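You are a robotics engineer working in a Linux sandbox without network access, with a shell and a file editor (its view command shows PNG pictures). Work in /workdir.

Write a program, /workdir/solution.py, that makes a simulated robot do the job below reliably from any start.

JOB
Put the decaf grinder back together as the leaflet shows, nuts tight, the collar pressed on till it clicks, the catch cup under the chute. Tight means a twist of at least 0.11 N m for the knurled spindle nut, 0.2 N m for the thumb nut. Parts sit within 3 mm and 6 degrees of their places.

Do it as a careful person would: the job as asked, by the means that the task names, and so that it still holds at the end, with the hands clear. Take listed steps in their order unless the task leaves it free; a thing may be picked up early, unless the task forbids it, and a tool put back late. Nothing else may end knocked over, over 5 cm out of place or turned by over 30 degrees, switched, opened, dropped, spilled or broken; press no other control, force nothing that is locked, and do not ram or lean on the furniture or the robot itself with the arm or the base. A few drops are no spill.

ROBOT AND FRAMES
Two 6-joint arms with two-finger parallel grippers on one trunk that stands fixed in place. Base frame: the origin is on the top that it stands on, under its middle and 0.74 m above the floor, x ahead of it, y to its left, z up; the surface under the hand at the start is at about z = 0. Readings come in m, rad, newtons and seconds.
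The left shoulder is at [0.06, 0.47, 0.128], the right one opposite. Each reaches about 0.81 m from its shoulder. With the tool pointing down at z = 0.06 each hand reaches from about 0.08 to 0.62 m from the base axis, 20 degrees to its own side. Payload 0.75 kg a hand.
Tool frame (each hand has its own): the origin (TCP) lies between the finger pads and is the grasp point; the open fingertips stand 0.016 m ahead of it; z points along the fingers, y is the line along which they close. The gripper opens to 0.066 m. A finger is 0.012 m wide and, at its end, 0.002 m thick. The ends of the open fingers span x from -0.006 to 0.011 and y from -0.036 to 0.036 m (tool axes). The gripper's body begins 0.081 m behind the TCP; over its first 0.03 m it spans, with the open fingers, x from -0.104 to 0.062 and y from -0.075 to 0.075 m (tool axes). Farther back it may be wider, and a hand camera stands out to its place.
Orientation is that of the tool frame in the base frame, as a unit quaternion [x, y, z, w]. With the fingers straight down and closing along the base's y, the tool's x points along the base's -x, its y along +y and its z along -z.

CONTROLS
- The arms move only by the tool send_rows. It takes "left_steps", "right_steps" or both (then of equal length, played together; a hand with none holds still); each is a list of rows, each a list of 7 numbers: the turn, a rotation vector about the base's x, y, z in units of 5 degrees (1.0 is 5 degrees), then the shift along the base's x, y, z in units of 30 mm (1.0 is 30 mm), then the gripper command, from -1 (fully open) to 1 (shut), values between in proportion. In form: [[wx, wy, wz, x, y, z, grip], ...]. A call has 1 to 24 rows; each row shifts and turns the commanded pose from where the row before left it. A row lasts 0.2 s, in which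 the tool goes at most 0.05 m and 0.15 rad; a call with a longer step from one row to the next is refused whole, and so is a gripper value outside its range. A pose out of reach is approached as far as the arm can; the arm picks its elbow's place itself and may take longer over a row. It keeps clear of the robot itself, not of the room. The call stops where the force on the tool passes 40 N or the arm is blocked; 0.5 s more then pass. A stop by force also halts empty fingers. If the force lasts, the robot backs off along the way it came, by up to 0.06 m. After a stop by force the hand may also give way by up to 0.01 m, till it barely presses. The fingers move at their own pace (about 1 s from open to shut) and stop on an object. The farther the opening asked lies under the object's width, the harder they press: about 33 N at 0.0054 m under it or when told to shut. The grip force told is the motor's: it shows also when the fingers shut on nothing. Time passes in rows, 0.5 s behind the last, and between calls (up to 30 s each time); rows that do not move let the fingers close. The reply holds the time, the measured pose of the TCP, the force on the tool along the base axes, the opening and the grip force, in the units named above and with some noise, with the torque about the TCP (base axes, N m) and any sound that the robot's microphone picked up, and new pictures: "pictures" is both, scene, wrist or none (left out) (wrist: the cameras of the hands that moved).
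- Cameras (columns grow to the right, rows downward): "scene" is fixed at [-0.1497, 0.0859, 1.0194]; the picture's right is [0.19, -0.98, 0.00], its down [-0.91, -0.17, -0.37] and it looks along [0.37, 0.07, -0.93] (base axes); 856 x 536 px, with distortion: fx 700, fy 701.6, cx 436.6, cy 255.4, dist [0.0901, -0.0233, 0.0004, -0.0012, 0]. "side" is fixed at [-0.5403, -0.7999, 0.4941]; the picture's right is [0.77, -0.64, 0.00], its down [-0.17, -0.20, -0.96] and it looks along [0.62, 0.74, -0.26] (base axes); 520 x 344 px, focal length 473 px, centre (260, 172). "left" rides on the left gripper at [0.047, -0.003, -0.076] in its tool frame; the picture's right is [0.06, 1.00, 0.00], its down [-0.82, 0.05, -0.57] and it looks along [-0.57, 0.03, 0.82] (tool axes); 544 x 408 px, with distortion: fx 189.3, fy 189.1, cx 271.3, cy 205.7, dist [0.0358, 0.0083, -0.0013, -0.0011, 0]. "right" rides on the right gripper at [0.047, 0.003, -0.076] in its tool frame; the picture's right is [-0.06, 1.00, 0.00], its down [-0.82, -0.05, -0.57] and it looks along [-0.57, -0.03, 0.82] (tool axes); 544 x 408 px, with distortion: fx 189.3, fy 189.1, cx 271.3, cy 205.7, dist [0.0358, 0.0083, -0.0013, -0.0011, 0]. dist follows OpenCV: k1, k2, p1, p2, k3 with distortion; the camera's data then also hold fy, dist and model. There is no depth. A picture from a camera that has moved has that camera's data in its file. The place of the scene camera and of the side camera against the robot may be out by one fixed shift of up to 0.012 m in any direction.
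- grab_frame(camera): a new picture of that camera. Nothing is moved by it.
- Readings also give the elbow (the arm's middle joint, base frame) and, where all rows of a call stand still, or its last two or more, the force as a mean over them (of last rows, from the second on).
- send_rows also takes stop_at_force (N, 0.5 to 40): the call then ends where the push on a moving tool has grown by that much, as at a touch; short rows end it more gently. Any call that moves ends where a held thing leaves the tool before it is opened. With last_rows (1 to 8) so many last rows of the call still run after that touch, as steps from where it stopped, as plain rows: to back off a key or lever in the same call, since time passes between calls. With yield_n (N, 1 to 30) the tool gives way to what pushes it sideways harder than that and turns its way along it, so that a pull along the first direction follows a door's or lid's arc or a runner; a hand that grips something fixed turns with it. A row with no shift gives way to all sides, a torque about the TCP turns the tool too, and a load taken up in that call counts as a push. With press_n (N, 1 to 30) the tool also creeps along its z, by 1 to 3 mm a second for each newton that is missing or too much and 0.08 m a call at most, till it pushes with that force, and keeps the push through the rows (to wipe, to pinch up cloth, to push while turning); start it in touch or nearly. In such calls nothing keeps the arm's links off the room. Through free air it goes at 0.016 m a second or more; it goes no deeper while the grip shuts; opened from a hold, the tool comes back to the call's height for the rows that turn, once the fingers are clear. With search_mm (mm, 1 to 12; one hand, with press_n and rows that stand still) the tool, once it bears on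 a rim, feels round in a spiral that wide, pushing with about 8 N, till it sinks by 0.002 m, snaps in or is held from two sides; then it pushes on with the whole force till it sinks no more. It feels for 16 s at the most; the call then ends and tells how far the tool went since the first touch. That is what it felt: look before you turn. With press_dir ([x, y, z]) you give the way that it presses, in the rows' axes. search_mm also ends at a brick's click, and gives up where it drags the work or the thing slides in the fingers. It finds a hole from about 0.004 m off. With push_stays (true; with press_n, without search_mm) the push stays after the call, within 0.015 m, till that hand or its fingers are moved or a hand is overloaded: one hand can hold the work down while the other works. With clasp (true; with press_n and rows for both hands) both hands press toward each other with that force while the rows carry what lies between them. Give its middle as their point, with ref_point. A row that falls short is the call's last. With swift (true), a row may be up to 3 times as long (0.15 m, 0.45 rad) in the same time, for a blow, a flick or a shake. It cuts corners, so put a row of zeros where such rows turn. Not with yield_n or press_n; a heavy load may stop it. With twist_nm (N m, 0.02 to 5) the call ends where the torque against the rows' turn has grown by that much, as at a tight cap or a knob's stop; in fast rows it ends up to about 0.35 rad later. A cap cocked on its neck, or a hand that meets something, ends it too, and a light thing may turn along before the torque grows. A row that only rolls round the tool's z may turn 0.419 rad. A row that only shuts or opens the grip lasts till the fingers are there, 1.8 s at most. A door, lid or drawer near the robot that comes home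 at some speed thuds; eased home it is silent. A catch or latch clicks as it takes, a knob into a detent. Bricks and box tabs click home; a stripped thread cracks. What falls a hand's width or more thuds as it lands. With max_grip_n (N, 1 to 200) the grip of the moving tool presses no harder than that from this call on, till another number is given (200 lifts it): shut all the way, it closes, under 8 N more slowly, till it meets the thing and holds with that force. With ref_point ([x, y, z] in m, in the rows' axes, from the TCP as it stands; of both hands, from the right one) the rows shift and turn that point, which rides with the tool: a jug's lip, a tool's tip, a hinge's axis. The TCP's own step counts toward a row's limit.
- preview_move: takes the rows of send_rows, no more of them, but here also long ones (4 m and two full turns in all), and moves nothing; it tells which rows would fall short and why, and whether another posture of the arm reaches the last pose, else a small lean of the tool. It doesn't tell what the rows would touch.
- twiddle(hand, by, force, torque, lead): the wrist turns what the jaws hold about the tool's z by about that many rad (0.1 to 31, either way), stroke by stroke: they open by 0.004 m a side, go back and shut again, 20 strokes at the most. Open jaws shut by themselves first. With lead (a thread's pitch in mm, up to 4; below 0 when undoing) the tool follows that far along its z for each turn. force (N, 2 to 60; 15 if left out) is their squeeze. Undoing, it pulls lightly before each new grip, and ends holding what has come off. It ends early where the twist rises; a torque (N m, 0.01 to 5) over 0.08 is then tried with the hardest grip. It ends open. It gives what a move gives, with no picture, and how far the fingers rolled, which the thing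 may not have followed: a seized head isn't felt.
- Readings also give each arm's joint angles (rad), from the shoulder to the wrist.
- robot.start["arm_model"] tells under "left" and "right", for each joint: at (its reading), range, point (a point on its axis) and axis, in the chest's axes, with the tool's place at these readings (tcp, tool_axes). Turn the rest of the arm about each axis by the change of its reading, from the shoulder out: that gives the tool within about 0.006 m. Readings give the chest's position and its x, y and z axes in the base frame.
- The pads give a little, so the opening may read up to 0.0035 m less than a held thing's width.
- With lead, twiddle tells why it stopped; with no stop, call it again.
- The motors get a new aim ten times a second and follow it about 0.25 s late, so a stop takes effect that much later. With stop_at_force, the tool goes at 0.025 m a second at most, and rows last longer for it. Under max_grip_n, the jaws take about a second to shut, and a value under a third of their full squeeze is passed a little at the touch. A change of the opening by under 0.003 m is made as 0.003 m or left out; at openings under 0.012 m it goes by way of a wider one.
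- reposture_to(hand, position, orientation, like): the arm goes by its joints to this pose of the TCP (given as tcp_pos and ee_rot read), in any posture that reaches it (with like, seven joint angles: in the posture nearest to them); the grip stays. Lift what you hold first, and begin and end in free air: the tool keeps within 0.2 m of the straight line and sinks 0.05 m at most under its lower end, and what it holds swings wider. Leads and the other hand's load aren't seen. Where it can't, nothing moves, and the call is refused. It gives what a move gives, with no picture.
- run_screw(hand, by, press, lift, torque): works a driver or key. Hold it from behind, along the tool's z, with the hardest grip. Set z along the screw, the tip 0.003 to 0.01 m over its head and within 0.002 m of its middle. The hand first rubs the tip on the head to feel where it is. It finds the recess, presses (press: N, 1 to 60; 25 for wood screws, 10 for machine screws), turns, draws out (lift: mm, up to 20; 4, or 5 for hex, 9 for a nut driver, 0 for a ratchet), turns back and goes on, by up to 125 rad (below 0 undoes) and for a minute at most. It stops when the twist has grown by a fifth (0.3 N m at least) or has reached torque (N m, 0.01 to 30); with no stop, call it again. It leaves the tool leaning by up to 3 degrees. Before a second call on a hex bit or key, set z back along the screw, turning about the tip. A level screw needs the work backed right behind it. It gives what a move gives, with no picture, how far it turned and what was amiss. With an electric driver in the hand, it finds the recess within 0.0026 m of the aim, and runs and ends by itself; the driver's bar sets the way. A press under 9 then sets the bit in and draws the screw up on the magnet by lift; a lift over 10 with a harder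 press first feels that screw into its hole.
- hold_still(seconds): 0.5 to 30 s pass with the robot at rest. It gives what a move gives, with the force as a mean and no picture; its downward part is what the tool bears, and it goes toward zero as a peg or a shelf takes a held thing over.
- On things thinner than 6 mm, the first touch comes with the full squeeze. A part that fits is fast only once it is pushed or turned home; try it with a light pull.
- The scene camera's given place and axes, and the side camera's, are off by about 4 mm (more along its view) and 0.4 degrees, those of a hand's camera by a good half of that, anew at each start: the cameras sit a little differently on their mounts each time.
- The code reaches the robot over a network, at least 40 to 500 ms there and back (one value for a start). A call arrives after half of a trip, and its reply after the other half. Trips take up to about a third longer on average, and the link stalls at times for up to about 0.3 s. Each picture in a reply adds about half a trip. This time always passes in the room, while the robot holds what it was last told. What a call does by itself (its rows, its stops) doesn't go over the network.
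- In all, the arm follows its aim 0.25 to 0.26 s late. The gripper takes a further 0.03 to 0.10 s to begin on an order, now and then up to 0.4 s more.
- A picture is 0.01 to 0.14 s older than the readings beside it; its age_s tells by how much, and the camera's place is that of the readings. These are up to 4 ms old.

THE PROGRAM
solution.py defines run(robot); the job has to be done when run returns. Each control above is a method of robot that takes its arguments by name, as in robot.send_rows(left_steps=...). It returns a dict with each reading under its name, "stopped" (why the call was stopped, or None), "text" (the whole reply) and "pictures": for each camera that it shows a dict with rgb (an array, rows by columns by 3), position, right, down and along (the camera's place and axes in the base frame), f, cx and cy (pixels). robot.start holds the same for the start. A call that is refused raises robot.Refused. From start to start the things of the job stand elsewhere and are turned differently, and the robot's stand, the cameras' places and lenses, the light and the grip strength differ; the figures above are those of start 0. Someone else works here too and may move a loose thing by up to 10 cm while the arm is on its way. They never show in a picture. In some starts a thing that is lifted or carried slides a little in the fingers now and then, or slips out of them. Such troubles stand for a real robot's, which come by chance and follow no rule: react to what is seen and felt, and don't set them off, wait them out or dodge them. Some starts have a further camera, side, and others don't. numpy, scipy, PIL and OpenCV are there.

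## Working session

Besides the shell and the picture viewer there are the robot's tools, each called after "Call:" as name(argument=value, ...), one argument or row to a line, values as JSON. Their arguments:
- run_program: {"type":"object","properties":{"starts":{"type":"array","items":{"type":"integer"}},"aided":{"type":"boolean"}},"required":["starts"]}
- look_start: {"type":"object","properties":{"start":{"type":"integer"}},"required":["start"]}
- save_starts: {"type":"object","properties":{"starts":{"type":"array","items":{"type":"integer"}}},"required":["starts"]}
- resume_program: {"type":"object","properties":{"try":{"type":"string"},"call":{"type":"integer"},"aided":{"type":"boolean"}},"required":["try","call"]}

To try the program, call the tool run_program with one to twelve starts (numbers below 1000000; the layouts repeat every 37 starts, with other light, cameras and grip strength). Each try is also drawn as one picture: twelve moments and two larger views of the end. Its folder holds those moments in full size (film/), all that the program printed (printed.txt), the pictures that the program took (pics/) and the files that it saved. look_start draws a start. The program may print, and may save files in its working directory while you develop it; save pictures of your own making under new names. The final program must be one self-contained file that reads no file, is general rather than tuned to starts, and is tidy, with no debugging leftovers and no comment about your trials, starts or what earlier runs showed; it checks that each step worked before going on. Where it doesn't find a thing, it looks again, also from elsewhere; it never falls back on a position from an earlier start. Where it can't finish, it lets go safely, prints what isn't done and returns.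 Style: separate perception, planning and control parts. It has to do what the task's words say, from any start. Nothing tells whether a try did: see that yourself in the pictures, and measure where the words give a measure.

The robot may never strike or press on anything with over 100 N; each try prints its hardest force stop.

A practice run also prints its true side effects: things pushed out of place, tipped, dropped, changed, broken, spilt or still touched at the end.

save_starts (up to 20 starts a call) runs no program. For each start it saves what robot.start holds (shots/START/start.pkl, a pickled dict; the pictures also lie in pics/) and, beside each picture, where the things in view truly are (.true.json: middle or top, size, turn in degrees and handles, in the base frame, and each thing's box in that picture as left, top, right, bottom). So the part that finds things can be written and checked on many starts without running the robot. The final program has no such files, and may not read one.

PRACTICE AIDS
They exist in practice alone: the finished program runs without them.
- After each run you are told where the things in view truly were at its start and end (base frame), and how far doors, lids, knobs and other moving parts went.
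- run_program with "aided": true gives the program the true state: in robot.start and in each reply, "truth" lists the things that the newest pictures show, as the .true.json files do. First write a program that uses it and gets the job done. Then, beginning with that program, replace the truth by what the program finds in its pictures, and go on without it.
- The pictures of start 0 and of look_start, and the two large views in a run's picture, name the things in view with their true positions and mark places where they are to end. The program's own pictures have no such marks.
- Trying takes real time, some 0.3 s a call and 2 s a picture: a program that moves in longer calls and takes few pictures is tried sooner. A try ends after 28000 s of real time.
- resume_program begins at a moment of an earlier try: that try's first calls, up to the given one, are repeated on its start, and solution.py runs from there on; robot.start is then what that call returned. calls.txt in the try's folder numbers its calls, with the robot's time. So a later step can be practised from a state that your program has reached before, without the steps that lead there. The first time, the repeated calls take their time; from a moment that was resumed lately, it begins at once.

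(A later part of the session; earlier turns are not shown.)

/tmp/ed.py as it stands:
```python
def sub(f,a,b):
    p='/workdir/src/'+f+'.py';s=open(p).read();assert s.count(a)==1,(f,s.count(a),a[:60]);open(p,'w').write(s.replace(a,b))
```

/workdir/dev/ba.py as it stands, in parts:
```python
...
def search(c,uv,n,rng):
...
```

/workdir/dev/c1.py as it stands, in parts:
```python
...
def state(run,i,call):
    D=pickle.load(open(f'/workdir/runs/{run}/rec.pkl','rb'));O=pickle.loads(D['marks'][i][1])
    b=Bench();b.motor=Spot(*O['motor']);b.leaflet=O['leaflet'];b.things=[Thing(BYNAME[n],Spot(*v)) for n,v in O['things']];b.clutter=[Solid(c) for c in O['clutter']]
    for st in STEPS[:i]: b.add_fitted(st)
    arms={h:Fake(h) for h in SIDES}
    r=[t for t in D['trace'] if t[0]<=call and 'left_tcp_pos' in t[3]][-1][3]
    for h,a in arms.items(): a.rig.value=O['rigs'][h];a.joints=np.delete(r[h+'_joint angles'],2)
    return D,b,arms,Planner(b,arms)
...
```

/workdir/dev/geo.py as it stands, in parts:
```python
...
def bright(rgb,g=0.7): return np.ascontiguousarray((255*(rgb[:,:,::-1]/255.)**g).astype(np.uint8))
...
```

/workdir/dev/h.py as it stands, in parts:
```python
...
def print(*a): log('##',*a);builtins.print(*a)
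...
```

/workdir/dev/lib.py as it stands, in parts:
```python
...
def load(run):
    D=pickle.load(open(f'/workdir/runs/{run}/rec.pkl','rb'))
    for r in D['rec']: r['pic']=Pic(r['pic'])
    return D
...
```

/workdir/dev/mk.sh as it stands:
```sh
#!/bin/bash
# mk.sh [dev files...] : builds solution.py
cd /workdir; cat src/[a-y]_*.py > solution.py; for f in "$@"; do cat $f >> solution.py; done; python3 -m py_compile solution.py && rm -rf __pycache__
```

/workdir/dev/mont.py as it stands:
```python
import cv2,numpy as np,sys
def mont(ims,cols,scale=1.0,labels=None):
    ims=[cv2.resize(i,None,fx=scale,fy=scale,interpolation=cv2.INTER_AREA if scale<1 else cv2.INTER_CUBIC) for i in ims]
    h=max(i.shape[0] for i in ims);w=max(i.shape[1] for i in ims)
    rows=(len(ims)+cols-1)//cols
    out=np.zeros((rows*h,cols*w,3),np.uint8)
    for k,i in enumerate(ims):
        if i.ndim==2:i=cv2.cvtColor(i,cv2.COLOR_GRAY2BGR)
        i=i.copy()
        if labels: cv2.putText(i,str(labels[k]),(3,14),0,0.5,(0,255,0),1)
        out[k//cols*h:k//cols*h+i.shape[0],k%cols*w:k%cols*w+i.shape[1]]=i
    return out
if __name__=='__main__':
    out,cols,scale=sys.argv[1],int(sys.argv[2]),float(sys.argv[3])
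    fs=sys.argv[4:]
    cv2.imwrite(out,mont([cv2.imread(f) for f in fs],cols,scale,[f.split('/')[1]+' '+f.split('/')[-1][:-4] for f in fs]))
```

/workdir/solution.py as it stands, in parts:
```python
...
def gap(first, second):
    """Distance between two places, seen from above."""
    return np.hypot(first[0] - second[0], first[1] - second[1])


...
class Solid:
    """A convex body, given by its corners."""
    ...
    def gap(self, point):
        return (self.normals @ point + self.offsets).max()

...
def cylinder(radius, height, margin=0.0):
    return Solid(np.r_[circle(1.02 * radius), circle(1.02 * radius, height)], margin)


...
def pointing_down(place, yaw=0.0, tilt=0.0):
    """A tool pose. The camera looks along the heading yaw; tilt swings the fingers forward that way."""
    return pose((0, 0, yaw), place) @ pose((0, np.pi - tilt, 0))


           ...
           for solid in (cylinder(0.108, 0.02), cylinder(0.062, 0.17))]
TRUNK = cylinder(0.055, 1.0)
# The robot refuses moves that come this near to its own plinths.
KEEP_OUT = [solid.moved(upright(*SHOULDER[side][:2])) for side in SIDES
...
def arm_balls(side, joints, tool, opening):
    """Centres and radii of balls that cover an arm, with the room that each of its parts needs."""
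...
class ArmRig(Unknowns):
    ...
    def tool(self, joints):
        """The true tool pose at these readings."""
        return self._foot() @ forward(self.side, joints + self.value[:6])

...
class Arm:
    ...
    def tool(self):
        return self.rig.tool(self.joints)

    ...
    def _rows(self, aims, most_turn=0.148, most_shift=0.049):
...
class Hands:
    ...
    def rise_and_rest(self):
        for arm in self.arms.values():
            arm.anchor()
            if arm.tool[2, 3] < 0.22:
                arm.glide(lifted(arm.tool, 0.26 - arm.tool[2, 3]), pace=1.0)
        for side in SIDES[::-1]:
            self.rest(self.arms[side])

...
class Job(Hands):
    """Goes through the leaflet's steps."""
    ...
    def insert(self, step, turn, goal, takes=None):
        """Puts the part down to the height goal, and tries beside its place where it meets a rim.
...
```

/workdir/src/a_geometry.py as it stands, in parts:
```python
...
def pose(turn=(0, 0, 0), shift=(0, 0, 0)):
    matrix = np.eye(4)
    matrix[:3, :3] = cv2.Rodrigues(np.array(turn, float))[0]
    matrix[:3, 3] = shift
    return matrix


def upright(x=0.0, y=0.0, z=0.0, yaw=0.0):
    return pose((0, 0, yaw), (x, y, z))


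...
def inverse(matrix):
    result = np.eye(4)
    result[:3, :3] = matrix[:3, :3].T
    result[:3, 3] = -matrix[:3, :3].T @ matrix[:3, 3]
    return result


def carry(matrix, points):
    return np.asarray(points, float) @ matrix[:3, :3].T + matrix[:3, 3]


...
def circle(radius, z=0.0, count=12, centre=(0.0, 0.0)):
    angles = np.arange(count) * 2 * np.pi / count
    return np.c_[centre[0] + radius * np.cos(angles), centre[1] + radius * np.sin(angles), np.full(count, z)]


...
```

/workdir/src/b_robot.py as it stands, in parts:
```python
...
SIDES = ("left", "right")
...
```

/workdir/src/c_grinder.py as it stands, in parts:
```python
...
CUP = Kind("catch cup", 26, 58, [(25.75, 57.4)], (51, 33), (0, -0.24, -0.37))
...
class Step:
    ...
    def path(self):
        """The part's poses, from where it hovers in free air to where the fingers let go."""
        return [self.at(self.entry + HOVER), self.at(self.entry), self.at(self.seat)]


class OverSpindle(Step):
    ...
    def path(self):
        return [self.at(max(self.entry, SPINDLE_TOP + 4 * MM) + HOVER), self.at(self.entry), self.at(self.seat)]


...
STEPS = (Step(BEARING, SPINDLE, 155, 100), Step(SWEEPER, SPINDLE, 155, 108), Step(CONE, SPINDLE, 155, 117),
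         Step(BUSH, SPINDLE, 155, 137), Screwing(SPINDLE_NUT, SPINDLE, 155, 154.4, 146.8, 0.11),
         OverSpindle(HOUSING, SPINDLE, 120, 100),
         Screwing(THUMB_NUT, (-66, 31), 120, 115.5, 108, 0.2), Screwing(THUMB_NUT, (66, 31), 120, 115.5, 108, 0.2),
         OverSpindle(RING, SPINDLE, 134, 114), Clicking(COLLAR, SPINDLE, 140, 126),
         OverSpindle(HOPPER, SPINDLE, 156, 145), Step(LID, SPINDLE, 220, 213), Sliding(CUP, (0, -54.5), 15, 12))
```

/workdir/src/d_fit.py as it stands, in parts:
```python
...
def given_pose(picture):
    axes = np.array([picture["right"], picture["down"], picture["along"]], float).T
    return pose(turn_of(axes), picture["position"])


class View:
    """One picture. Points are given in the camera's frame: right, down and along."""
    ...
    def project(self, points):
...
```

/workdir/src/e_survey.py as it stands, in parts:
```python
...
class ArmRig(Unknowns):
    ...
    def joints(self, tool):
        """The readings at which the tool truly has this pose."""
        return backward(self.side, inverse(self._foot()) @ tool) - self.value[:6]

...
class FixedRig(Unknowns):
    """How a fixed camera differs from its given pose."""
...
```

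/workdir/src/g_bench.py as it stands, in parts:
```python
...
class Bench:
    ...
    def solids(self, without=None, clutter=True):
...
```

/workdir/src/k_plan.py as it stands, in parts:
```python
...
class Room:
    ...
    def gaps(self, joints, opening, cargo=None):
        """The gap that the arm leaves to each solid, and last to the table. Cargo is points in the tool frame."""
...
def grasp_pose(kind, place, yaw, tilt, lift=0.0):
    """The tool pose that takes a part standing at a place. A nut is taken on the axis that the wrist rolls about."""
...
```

View /tmp/a.png

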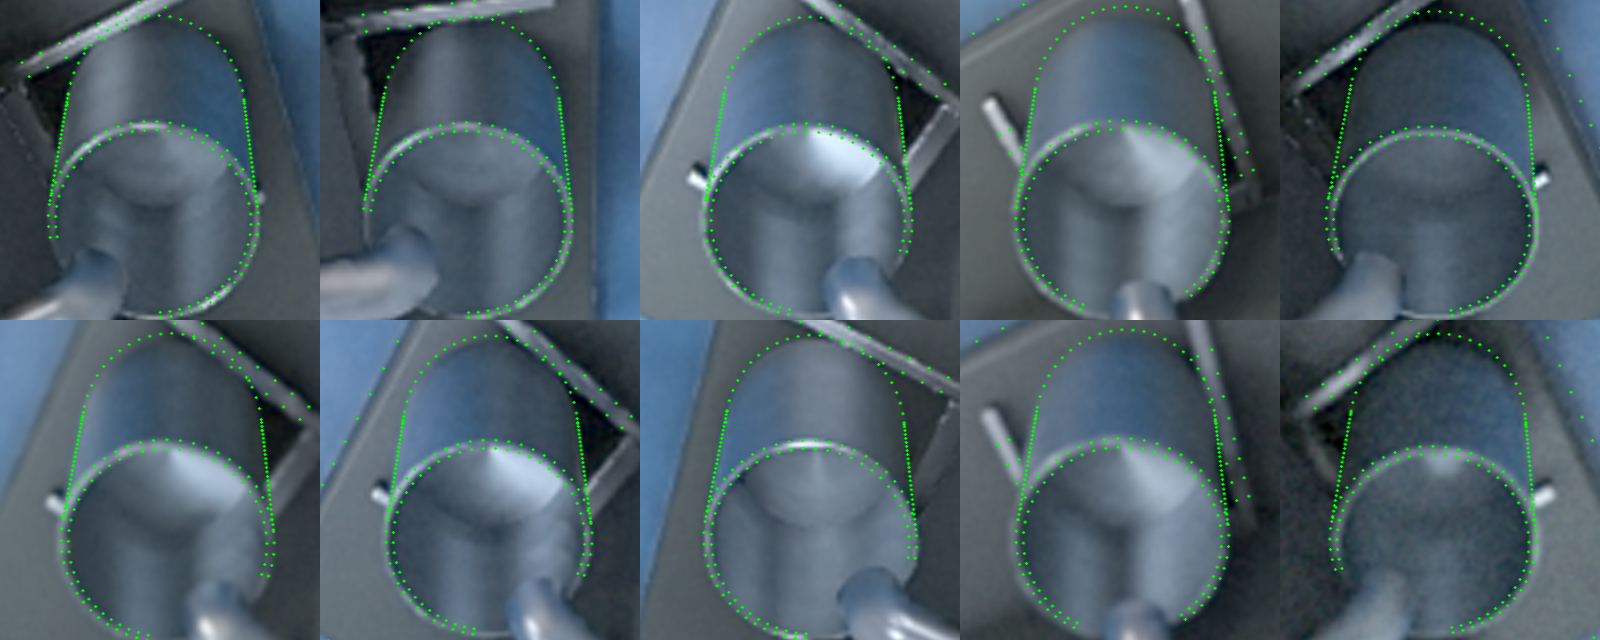

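```bash
cd /workdir; for f in runs/03[0-9]*/log.txt runs/04*/log.txt; do awk '/== catch cup/{c=1} c&&/fitted TRUE/{print}' $f | grep -o "local \[.*\] z" ; done | tr -d 'localz[]' | awk '{printf "(%s,%s) ",$1,$2}'; echo; cat dev/e_res.py; python3 - <<'EOF'
import cv2,numpy as np
P='/workdir/runs/046_start269087/pics/'
i=cv2.imread(P+'829_left.png');i=(255*(i/255.)**.6).astype(np.uint8)
j=cv2.imread(P+'827_left.png');j=(255*(j/255.)**.6).astype(np.uint8)
cv2.imwrite('/tmp/a.png',np.hstack([cv2.resize(k[40:190,200:350],None,fx=4,fy=4,interpolation=cv2.INTER_CUBIC) for k in (j,i)]))
EOF
```

```text
(1.9,-58.7) (-1.1,-55.1) (-2.,-54.) (0.9,-56.) (-0.9,-55.) (1.3,-54.3) (0.6,-53.2) (-1.,-53.8) (0.8,-54.) (-0.1,-54.) (0.2,-55.2) (-1.2,-54.2) (0.,-56.) (-1.,-55.) (0.2,-54.1) (-1.2,-55.4) (-2.,-57.) (0.6,-53.9) (0.6,-53.1) (-0.1,-55.) (0.5,-53.8) (-0.9,-56.3) 
def run(robot):
    best=None
    for old in ('043_start16','033_start49','043_start31'):
        D=pickle.load(open(f'/workdir/runs/{old}/rec.pkl','rb'));n=D['marks'][12][0]
        r=[t for t in D['trace'] if t[0]<=n and 'left_tcp_pos' in t[3]][-1][3]
        d=np.linalg.norm(np.subtract(r['left_tcp_pos'],robot.start['left_tcp_pos']))
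        if best is None or d<best[0]: best=(d,old)
    dev_run(robot,old=best[1],i=12)
```

View /tmp/a.png

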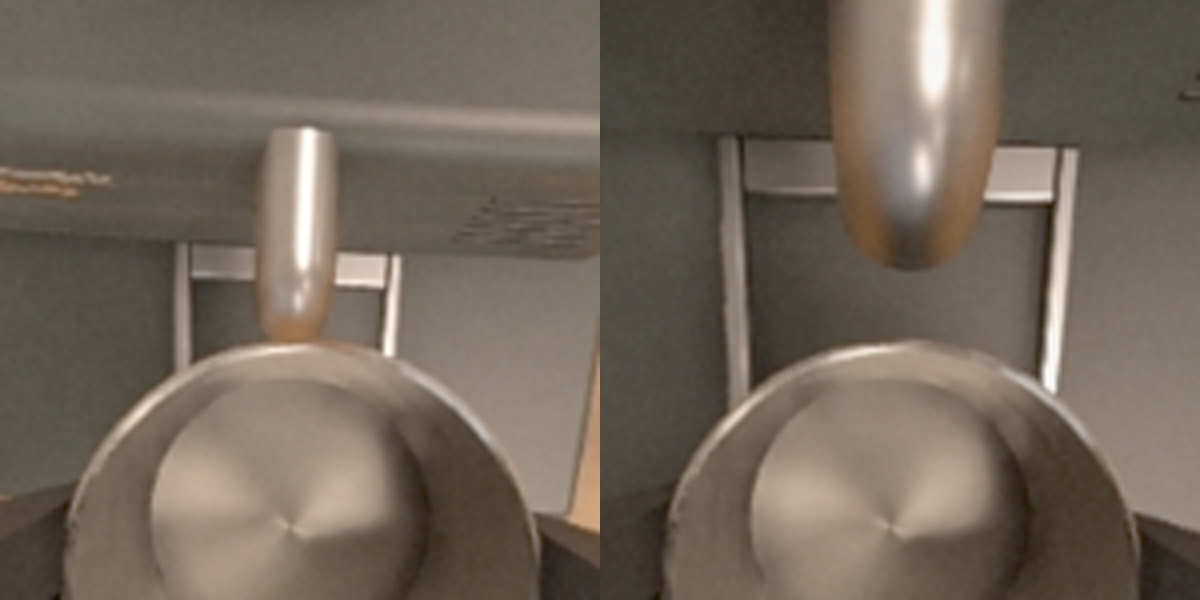

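```bash
cd /workdir; cat > dev/g3.py <<'EOF'
from c1 import *
D,b,arms,P=state('043_start16',12,713);print(b.motor.value,carry(b.motor.pose(),[0,-.055,0]));b.things=[]
step=STEPS[-1];path=[b.motor.pose()@p for p in step.path()]
for h in SIDES:
  room=P.room(arms[h]);n=len(b.solids())
  names=['plate','body','chute','sp','st','st','rails']+[s.kind.name[-7:] for s in b.fitted for _ in s.kind.solids]+['leaf']+['clut']*len(b.clutter)+['keep']*4+['TRUNK']+['arm']*40
  for tilt in np.arange(-7,12)/10:
    best=None
    for lift in (0,.012):
      held=inverse(grasp_pose(CUP,np.eye(4),0,tilt,lift))
      for turn in np.arange(0,6.28,.04):
        J=[arms[h].rig.joints(p@upright(yaw=turn)@inverse(held)) for p in path]
        r=min(map(joint_room,J))
        if r<0: continue
        G=np.array([room.gaps(j,.057) for j in J]);g=G.min()
        if best is None or g>best[0]: best=(g,lift,turn,r,[(names[k],int(G[:,k].argmin()),round(G[:,k].min()*1000)) for k in np.argsort(G.min(0))[:3]])
    if best and best[0]>-.03: print(h,tilt,f'{best[0]*1000:.0f} lift {best[1]} turn {best[2]:.2f} room {best[3]:.2f}',best[4])
EOF
cd dev; python3 g3.py; python3 - <<'EOF'
import cv2,numpy as np
a=cv2.imread('/workdir/start0/pics/000_side.png');b=cv2.imread('/workdir/runs/043_start16/film.png')
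a=cv2.resize((255*(a/255.)**.7).astype(np.uint8),None,fx=1.4,fy=1.4);b=b[600:1000,:640];b=cv2.resize(b,(int(640*a.shape[0]/400),a.shape[0]))
cv2.imwrite('/tmp/a.png',np.hstack([a,b]))
EOF
```

```text
[ 0.2   0.06 -1.54] [0.14 0.05 0.  ]
left -0.7 -4 lift 0.012 turn 3.56 room 0.01 [('body', 3, -4), ('TRUNK', 0, -3), ('chute', 3, -2)]
left -0.6 -5 lift 0.012 turn 3.40 room 0.02 [('body', 3, -5), ('chute', 2, -4), ('TRUNK', 0, 2)]
left -0.5 -5 lift 0.012 turn 3.44 room 0.18 [('body', 3, -5), ('TRUNK', 0, -4), ('chute', 3, -4)]
left -0.4 -9 lift 0.012 turn 3.44 room 0.09 [('TRUNK', 0, -9), (' hopper', 3, -9), ('chute', 3, -6)]
left -0.3 -10 lift 0.012 turn 3.60 room 0.28 [('TRUNK', 0, -10), (' hopper', 3, -6), ('body', 3, -6)]
left -0.2 -12 lift 0.012 turn 3.68 room 0.31 [('TRUNK', 0, -12), (' hopper', 3, -10), ('body', 3, -6)]
left -0.1 -13 lift 0 turn 4.48 room 0.78 [('TRUNK', 0, -13), (' collar', 3, -10), ('housing', 3, -5)]
left 0.0 -8 lift 0.012 turn 2.24 room 0.73 [('bed lid', 3, -8), (' hopper', 3, -8), (' collar', 3, -7)]
left 0.1 -8 lift 0.012 turn 2.40 room 0.56 [(' hopper', 3, -8), ('TRUNK', 0, -8), ('body', 3, -7)]
left 0.2 -12 lift 0.012 turn 0.56 room 0.63 [('TRUNK', 0, -12), (' hopper', 3, -12), ('body', 3, -5)]
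left 0.3 -11 lift 0.012 turn 0.48 room 0.49 [('TRUNK', 0, -11), (' hopper', 3, -8), ('body', 3, -4)]
left 0.4 -10 lift 0.012 turn 0.36 room 0.34 [('TRUNK', 0, -10), (' hopper', 3, -7), ('body', 3, -5)]
left 0.5 -5 lift 0.012 turn 0.28 room 0.18 [('body', 3, -5), ('chute', 3, -5), ('TRUNK', 0, -5)]
left 0.6 -4 lift 0.012 turn 0.32 room 0.06 [('chute', 3, -4), ('body', 3, -4), ('TRUNK', 0, -2)]
left 0.7 -3 lift 0.012 turn 0.40 room 0.00 [('TRUNK', 0, -3), ('body', 3, -2), ('chute', 3, -1)]
left 0.8 -2 lift 0.012 turn 0.44 room 0.02 [('body', 3, -2), ('TRUNK', 0, -2), ('chute', 3, 1)]
left 0.9 -0 lift 0.012 turn 0.48 room 0.11 [('TRUNK', 0, 0), ('body', 3, 0), ('chute', 2, 1)]
left 1.0 1 lift 0.012 turn 0.52 room 0.25 [('chute', 3, 1), ('TRUNK', 0, 2), ('body', 3, 2)]
left 1.1 1 lift 0.012 turn 0.48 room 0.28 [('chute', 2, 1), ('body', 3, 2), ('TRUNK', 0, 9)]
right -0.7 -17 lift 0.012 turn 0.04 room 0.07 [('body', 3, -17), ('TRUNK', 0, -17), ('chute', 3, -10)]
right -0.6 -18 lift 0.012 turn 0.04 room 0.08 [('TRUNK', 0, -18), (' hopper', 3, -16), ('body', 3, -14)]
right -0.5 -19 lift 0 turn 0.04 room 0.03 [(' hopper', 3, -19), (' collar', 3, -19), ('TRUNK', 0, -18)]
right -0.4 -25 lift 0.012 turn 0.08 room 0.04 [(' hopper', 3, -25), ('TRUNK', 0, -16), (' collar', 3, -16)]
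right -0.3 -25 lift 0.012 turn 0.08 room 0.01 [(' hopper', 3, -25), ('bed lid', 3, -17), (' collar', 3, -16)]
right -0.2 -21 lift 0 turn 3.96 room 0.02 [('TRUNK', 1, -21), ('body', 3, -5), (' collar', 3, 0)]
right -0.1 -13 lift 0 turn 4.48 room 0.30 [('TRUNK', 0, -13), (' collar', 3, -10), ('housing', 3, -5)]
right 0.0 -8 lift 0.012 turn 2.24 room 0.25 [('bed lid', 3, -8), (' hopper', 3, -8), (' collar', 3, -7)]
right 0.1 -8 lift 0.012 turn 2.40 room 0.41 [(' hopper', 3, -8), ('TRUNK', 0, -8), ('body', 3, -7)]
right 0.2 -15 lift 0 turn 2.44 room 0.59 [('TRUNK', 0, -15), ('body', 3, -7), (' collar', 3, -6)]
right 0.3 -24 lift 0 turn 3.16 room 0.64 [(' hopper', 3, -24), ('TRUNK', 0, -19), (' collar', 3, -18)]
right 0.4 -23 lift 0 turn 3.08 room 0.48 [(' hopper', 3, -23), ('TRUNK', 0, -22), (' collar', 3, -14)]
right 0.5 -20 lift 0 turn 3.16 room 0.34 [(' hopper', 3, -20), ('TRUNK', 0, -19), ('body', 3, -16)]
right 0.6 -17 lift 0 turn 3.20 room 0.20 [('body', 3, -17), ('TRUNK', 0, -17), (' hopper', 3, -16)]
right 0.7 -15 lift 0.012 turn 3.24 room 0.12 [('TRUNK', 0, -15), (' collar', 3, -14), (' hopper', 3, -14)]
right 0.8 -17 lift 0.012 turn 3.24 room 0.03 [('body', 3, -17), ('TRUNK', 0, -15), ('umb nut', 3, -12)]
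right 0.9 -19 lift 0.012 turn 3.24 room 0.02 [('body', 3, -19), ('TRUNK', 0, -15), ('chute', 2, -9)]
right 1.0 -19 lift 0.012 turn 3.20 room 0.00 [('body', 3, -19), ('TRUNK', 0, -15), ('umb nut', 3, -10)]
right 1.1 -25 lift 0.012 turn 3.20 room 0.03 [('body', 3, -25), ('TRUNK', 0, -12), ('umb nut', 3, -11)]
```

View /tmp/a.png

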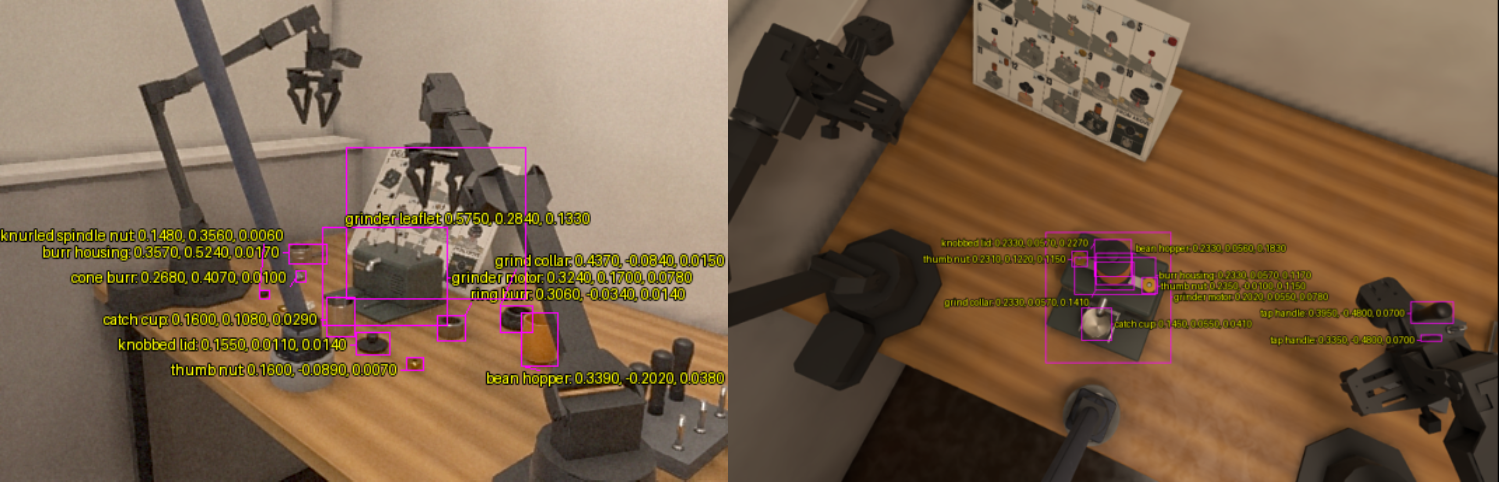

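```bash
cd /workdir; cat > dev/g4.py <<'EOF'
from lib import *
ims=[];n=0
def ov(p,k,box,S):
    v=View(p,FixedRig(),given_pose(p));im=cv2.resize(bright(np.asarray(p['rgb']),.6),None,fx=k,fy=k,interpolation=cv2.INTER_CUBIC)
    for pts in S:
        px=(v.project(carry(inverse(v.camera),pts))*k).astype(np.int32);cv2.polylines(im,[cv2.convexHull(px)],True,(0,255,0),1)
    c=(v.project(carry(inverse(v.camera),[0,0,.15]))*k).astype(int)+400;im=cv2.copyMakeBorder(im,400,400,400,400,0)
    return im[c[1]-280:c[1]+220,c[0]-130:c[0]+130]
S=[np.r_[circle(.05),circle(.05,.05)],np.r_[circle(.025,.05),circle(.025,.5,centre=(-.12,0))]]
for st in range(37):
    try: P=pickle.load(open(f'/workdir/shots/{st}/start.pkl','rb'))['pictures']
    except Exception: continue
    if 'side' in P and n<12:
        r=ov(P['side'],2,0,S);n+=1
        if r.shape[:2]==(500,260): ims.append(r);print(st,P['side']['position'],end='; ')
while len(ims)<12: ims.append(ims[0]*0)
cv2.imwrite('/tmp/a.png',np.vstack([np.hstack(ims[:6]),np.hstack(ims[6:])])[...,::-1])
EOF
cd dev; python3 g4.py
```

```text
0 [-0.54 -0.8   0.49]; 1 [-0.33 -0.6   0.52]; 2 [-0.38 -0.49  0.55]; 3 [-0.7  -0.64  0.57]; 4 [ 0.03 -0.11  1.03]; 5 [-0.07 -0.68  0.78]; 6 [ 0.49 -0.74  0.46]; 7 [-0.08  0.29  1.4 ]; 8 [-0.15 -0.64  0.47]; 9 [-0.31 -0.68  0.52]; 10 [-0.21  0.7   0.74]; 11 [-0.13 -0.85  0.38]; 
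```

View /tmp/a.png

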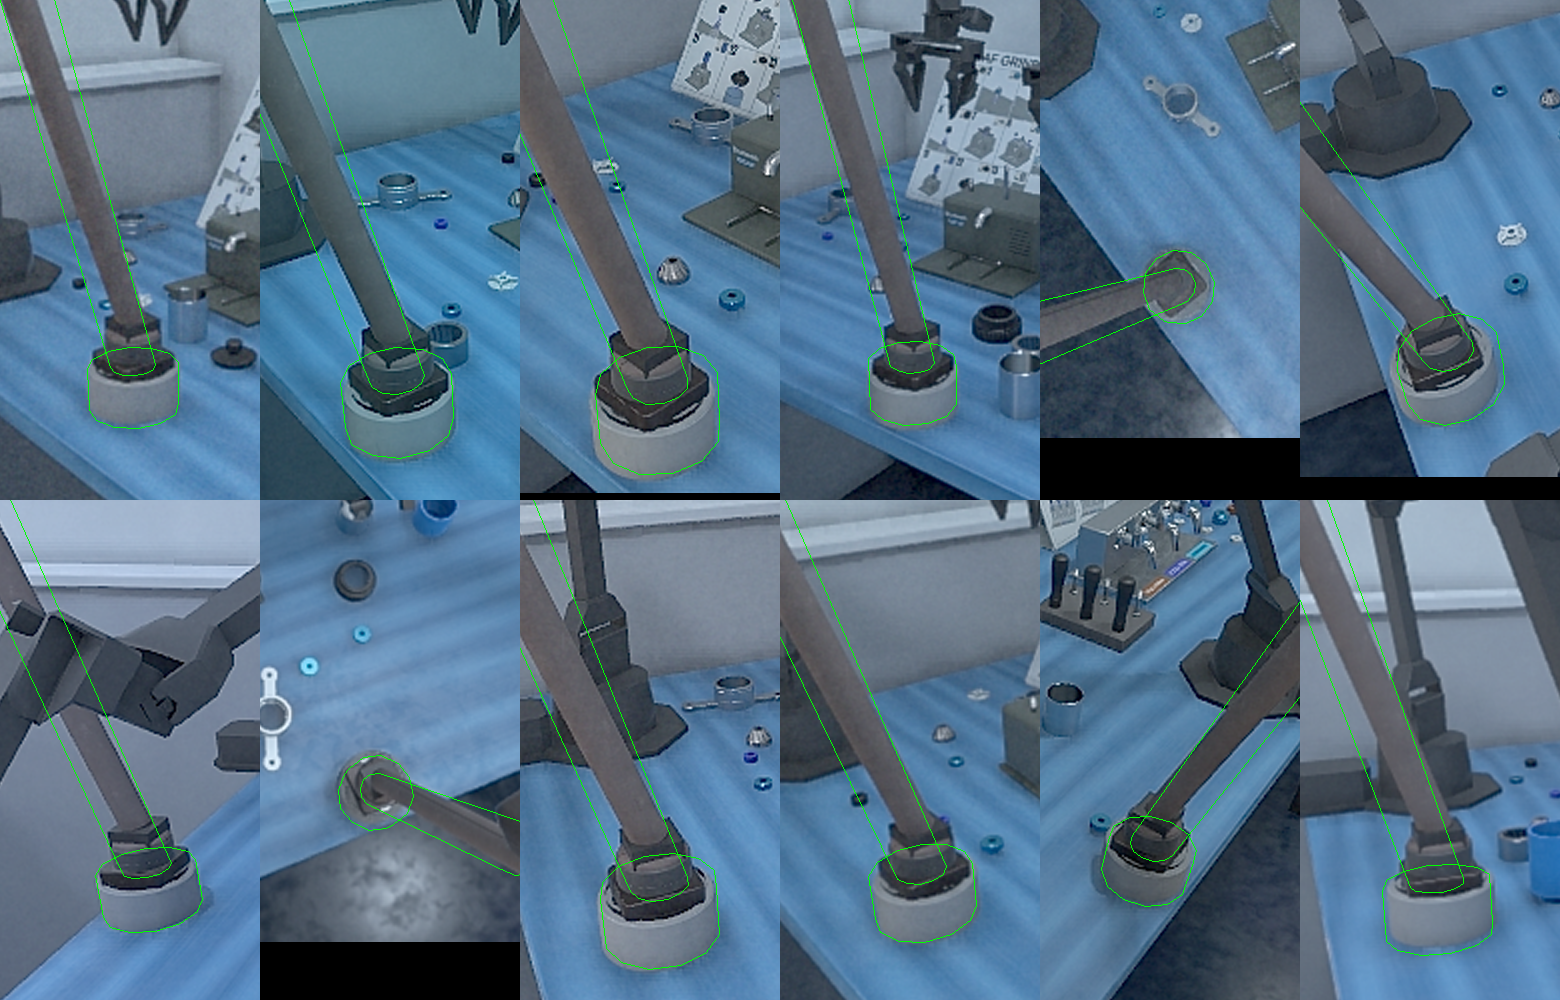

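```bash
cd /workdir; cp solution.py /tmp/final_046.py; cat > dev/e_pole.py <<'EOF'
def run(robot):
    import re
    job=Job(robot);job.rise_and_rest()
    foot=cylinder(0.05,0.11);pole=Solid(np.r_[circle(0.02,0.1,24),circle(0.02,1.0,24,centre=(-0.27,0))]);old=cylinder(.055,1.)
    for side,y,z,yaw,tilt in [('left',y,z,yaw,tilt) for y in (0.0,0.05) for z in (0.06,0.16,0.26) for yaw,tilt in ((0,0),(0,.3),(-1.2,0),(-2.2,0))]+[('right',0.,z,0,.2) for z in (.06,.16)]:
        arm=job.arms[side];xs=np.r_[.25,np.linspace(.2,.02,19)]
        J=[arm.rig.joints(pointing_down((x,y,z),yaw,tilt)) for x in xs]
        rows=arm._rows([(arm.joints+J[0])/2]+J,np.inf,np.inf)
        t=robot.preview_move(**{side+'_steps':rows})['text'].replace('\n',' ')
        m=re.search(r'rows? (\d+)',t);k=int(m.group(1))-2 if m else len(J)-1;k=max(k,0)
        c,r=arm_balls(side,J[k],arm.rig.tool(J[k]),.066);G=[min(s.gap(p)-q for p,q in zip(c,r))*1000 for s in (foot,pole,old)]
        print(side,y,z,yaw,tilt,f'x {xs[k]:.2f}',np.round(G),t[20:110] if (y,z)==(0,.06) else t[20:70])
EOF
dev/mk.sh dev/e_pole.py
```

```text
(no output)
```

Call:
run_program(
  starts=[16],
  aided=true,
)

```text
start 16: the program ran to its end; ended at 16 s after 30 calls; force stops 0; side effects: none; picture: runs/047_start16/film.png
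truly, at the start (base frame, m): grinder motor middle [0.202, 0.055, 0.078], turned -88.0 degrees; brass bearing middle [0.314, 0.293, 0.004], turned 11.0 degrees; sweeper middle [0.372, 0.24, 0.005], turned 145.0 degrees; cone burr middle [0.307, 0.232, 0.01], turned -105.0 degrees; red bush middle [0.254, 0.309, 0.005], turned 78.0 degrees; burr housing middle [0.368, 0.098, 0.017], turned 91.0 degrees; ring burr middle [0.475, 0.023, 0.014], turned -16.0 degrees; bean hopper middle [0.636, 0.021, 0.038], turned -139.0 degrees; knobbed lid middle [0.533, -0.117, 0.014], turned -14.0 degrees; catch cup middle [0.325, -0.197, 0.029], turned 2.0 degrees; knurled spindle nut middle [0.262, 0.436, 0.006], turned -151.0 degrees; thumb nut middle [0.434, 0.147, 0.007], turned 109.0 degrees; thumb nut middle [0.201, -0.137, 0.007], turned 18.0 degrees; grind collar middle [0.107, -0.122, 0.015], turned -14.0 degrees; grinder leaflet middle [0.606, 0.305, 0.133], turned -93.0 degrees; tap handle middle [0.275, -0.48, 0.07], turned 90.0 degrees
truly, at the end (base frame, m): grinder motor middle [0.202, 0.055, 0.078], turned -88.0 degrees; brass bearing middle [0.314, 0.293, 0.004], turned 11.0 degrees; sweeper middle [0.372, 0.24, 0.005], turned 145.0 degrees; cone burr middle [0.307, 0.232, 0.01], turned -105.0 degrees; red bush middle [0.254, 0.309, 0.005], turned 78.0 degrees; burr housing middle [0.368, 0.098, 0.017], turned 91.0 degrees; ring burr middle [0.475, 0.023, 0.014], turned -16.0 degrees; bean hopper middle [0.636, 0.021, 0.038], turned -139.0 degrees; knobbed lid middle [0.533, -0.117, 0.014], turned -14.0 degrees; catch cup middle [0.325, -0.197, 0.029], turned 2.0 degrees; knurled spindle nut middle [0.262, 0.436, 0.006], turned -151.0 degrees; thumb nut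 middle [0.434, 0.147, 0.007], turned 109.0 degrees; thumb nut middle [0.201, -0.137, 0.007], turned 18.0 degrees; grind collar middle [0.107, -0.122, 0.015], turned -14.0 degrees; tap handle middle [0.275, -0.48, 0.07], turned 90.0 degrees; tap handle middle [0.335, -0.48, 0.07], turned 90.0 degrees
left 0.0 0.06 0 0 x 0.06 [ -0. -18. -53.]  short: row 17, 18, 19, 20, 21 (row 17: the arm would meet the robot's body; short by 0.00
left 0.0 0.06 0 0.3 x 0.09 [-13. -13. -74.]  short: row 14, 15, 16, 17, 18, 19, 20, 21 (row 14: the arm would meet the robot's body; s
left 0.0 0.06 -1.2 0 x 0.08 [-23. -15. -55.]  short: row 15, 16, 17, 18, 19, 20, 21 (row 15: the arm would meet the robot's body; short
left 0.0 0.06 -2.2 0 x 0.08 [-22. -11. -50.]  short: row 15, 16, 17, 18, 19, 20, 21 (row 15: the arm would meet the robot's body; short
left 0.0 0.16 0 0 x 0.03 [ 37. -18. -75.]  short: row 20, 21 (row 20: the arm would meet the
left 0.0 0.16 0 0.3 x 0.06 [  34.  -13. -103.]  short: row 17, 18, 19, 20, 21 (row 17: the arm wo
left 0.0 0.16 -1.2 0 x 0.04 [ 37. -20. -66.]  short: row 19, 20, 21 (row 19: the arm would meet
left 0.0 0.16 -2.2 0 x 0.03 [ 37. -22. -75.]  short: row 20, 21 (row 20: the arm would meet the
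left 0.0 0.26 0 0 x 0.02 [136.  -1. -85.] h
left 0.0 0.26 0 0.3 x 0.02 [134. -19. -81.]  short: row 21 (row 21: the arm would meet the rob
left 0.0 0.26 -1.2 0 x 0.02 [136. -15. -85.] h
left 0.0 0.26 -2.2 0 x 0.02 [136. -11. -85.] h
left 0.05 0.06 0 0 x 0.05 [-20.  -2. -47.]  short: row 18, 19, 20, 21 (row 18: the arm would 
left 0.05 0.06 0 0.3 x 0.06 [-18. -16. -56.]  short: row 17, 18, 19, 20, 21 (row 17: the arm wo
left 0.05 0.06 -1.2 0 x 0.07 [-22.  -6. -53.]  short: row 16, 17, 18, 19, 20, 21 (row 16: the ar
left 0.05 0.06 -2.2 0 x 0.06 [  2. -20. -53.]  short: row 17, 18, 19, 20, 21 (row 17: the arm wo
left 0.05 0.16 0 0 x 0.02 [ 36.  -2. -53.] h
left 0.05 0.16 0 0.3 x 0.02 [ 34. -18. -55.]  short: row 21 (row 21: the arm would meet the rob
left 0.05 0.16 -1.2 0 x 0.03 [ 37. -16. -56.]  short: row 20, 21 (row 20: the arm would meet the
left 0.05 0.16 -2.2 0 x 0.03 [ 37. -20. -56.]  short: row 20, 21 (row 20: the arm would meet the
left 0.05 0.26 0 0 x 0.02 [136.  10. -53.] h
left 0.05 0.26 0 0.3 x 0.02 [134.   1. -55.] h
left 0.05 0.26 -1.2 0 x 0.02 [136.   2. -56.] h
left 0.05 0.26 -2.2 0 x 0.02 [136.  -4. -56.] h
right 0.0 0.06 0 0.2 x 0.08 [ -5. -15. -65.] l short: row 15, 16, 17, 18, 19, 20, 21 (row 15: the arm would meet the robot's body; shor
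right 0.0 0.16 0 0.2 x 0.05 [ 35. -15. -94.] l short: row 18, 19, 20, 21 (row 18: the arm would
```

```bash
cd /workdir; cp /tmp/final_046.py solution.py; grep -n "TRUNK" src/*.py; python3 - <<'EOF'
import sys;sys.path.insert(0,'/tmp')
from ed import sub
import re
sub('b_robot','TRUNK = cylinder(0.055, 1.0)\n','TRUNK = [cylinder(0.055, 0.11), Solid(np.r_[circle(0.03, 0.1), circle(0.04, 1.0, centre=(-0.25, 0.0))])]\n')
for f in ('g_bench','k_plan'):
    p=f'/workdir/src/{f}.py';s=open(p).read();s=re.sub(r', TRUNK\b',', *TRUNK',s);open(p,'w').write(s)
EOF
sed -i "s/\['TRUNK'\]/['foot','pole']/; s/>-.03: print/>-.006: print/" dev/g3.py; cd dev; python3 g3.py
```

```text
src/b_robot.py:98:TRUNK = cylinder(0.055, 1.0)
src/g_bench.py:46:        return Overhead(views, [*self.solids(clutter=False), *PLINTHS, TRUNK])
src/g_bench.py:50:        for place in Overhead([view], [*PLINTHS, TRUNK]).motor_places():
src/g_bench.py:82:        solids, last_seen = [*self.solids(), *PLINTHS, TRUNK], self.lost[part]
src/k_plan.py:219:        return Room(arm, [*self.bench.solids(without), *KEEP_OUT, TRUNK, *bones, hand])
[ 0.2   0.06 -1.54] [0.14 0.05 0.  ]
left -0.7 3 lift 0.012 turn 3.80 room 0.23 [('body', 3, 3), ('chute', 2, 3), ('foot', 2, 3)]
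left -0.6 1 lift 0.012 turn 3.80 room 0.26 [('body', 3, 1), ('chute', 2, 4), ('foot', 2, 4)]
left -0.5 2 lift 0.012 turn 3.88 room 0.38 [('foot', 2, 2), ('body', 3, 2), ('chute', 2, 4)]
left -0.4 2 lift 0.012 turn 3.96 room 0.49 [('foot', 2, 2), ('body', 3, 2), ('chute', 2, 5)]
left -0.3 8 lift 0.012 turn 4.52 room 0.77 [('foot', 2, 8), (' collar', 3, 8), ('pole', 2, 9)]
left -0.2 0 lift 0.012 turn 4.52 room 0.78 [(' collar', 3, 0), (' hopper', 3, 4), ('ng burr', 3, 8)]
left -0.1 -4 lift 0.012 turn 3.96 room 0.56 [('body', 3, -4), (' collar', 3, -3), (' hopper', 3, 0)]
left 0.1 -6 lift 0.012 turn 0.84 room 0.77 [('body', 3, -6), (' hopper', 3, -5), ('bed lid', 3, -4)]
left 0.2 -4 lift 0.012 turn 2.32 room 0.56 [('body', 3, -4), (' hopper', 3, -4), ('bed lid', 3, -4)]
left 0.3 -2 lift 0.012 turn 0.80 room 0.57 [('bed lid', 3, -2), (' hopper', 3, -2), ('body', 3, -2)]
left 0.4 -1 lift 0.012 turn 0.76 room 0.47 [('body', 3, -1), ('bed lid', 3, 0), (' hopper', 3, 0)]
left 0.5 2 lift 0.012 turn 0.80 room 0.42 [('bed lid', 3, 2), (' hopper', 3, 2), ('body', 3, 3)]
left 0.6 3 lift 0.012 turn 0.76 room 0.35 [('body', 3, 3), ('foot', 2, 4), ('chute', 2, 6)]
left 0.7 2 lift 0.012 turn 0.64 room 0.22 [('body', 3, 2), ('chute', 3, 3), ('foot', 2, 3)]
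left 0.8 3 lift 0.012 turn 0.64 room 0.22 [('chute', 3, 3), ('body', 3, 4), ('foot', 2, 5)]
left 0.9 3 lift 0.012 turn 0.68 room 0.31 [('foot', 2, 3), ('chute', 3, 4), ('body', 3, 5)]
left 1.0 2 lift 0.012 turn 0.60 room 0.32 [('chute', 3, 2), ('foot', 2, 4), ('body', 3, 4)]
left 1.1 2 lift 0.012 turn 0.64 room 0.42 [('foot', 2, 2), ('chute', 3, 3), ('body', 3, 4)]
right -0.5 -5 lift 0.012 turn 6.00 room 0.05 [('foot', 2, -5), ('body', 3, -5), ('pole', 2, -5)]
right -0.4 0 lift 0.012 turn 4.56 room 0.27 [('pole', 2, 0), ('foot', 2, 3), ('chute', 3, 17)]
right -0.3 8 lift 0.012 turn 4.52 room 0.23 [('foot', 2, 8), (' collar', 3, 8), ('pole', 2, 9)]
right -0.2 0 lift 0.012 turn 4.52 room 0.24 [(' collar', 3, 0), (' hopper', 3, 4), ('ng burr', 3, 8)]
right -0.1 -4 lift 0.012 turn 3.96 room 0.11 [('body', 3, -4), (' collar', 3, -3), (' hopper', 3, 0)]
right 0.1 -6 lift 0.012 turn 0.84 room 0.14 [('body', 3, -6), (' hopper', 3, -5), ('bed lid', 3, -4)]
right 0.2 -4 lift 0.012 turn 2.32 room 0.54 [('body', 3, -4), (' hopper', 3, -4), ('bed lid', 3, -4)]
right 0.3 -3 lift 0.012 turn 2.36 room 0.66 [('body', 3, -3), ('bed lid', 3, -1), (' hopper', 3, -1)]
right 0.4 -2 lift 0.012 turn 2.36 room 0.65 [('foot', 2, -2), ('bed lid', 3, -1), (' hopper', 3, -1)]
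right 0.5 -5 lift 0.012 turn 2.84 room 0.36 [('pole', 2, -5), ('body', 3, -5), ('chute', 3, -5)]
right 0.6 -5 lift 0.012 turn 2.88 room 0.20 [('chute', 3, -5), ('body', 3, -5), ('pole', 2, -4)]
right 0.7 -6 lift 0.012 turn 2.92 room 0.03 [('body', 3, -6), ('chute', 3, -6), ('foot', 2, -5)]
```

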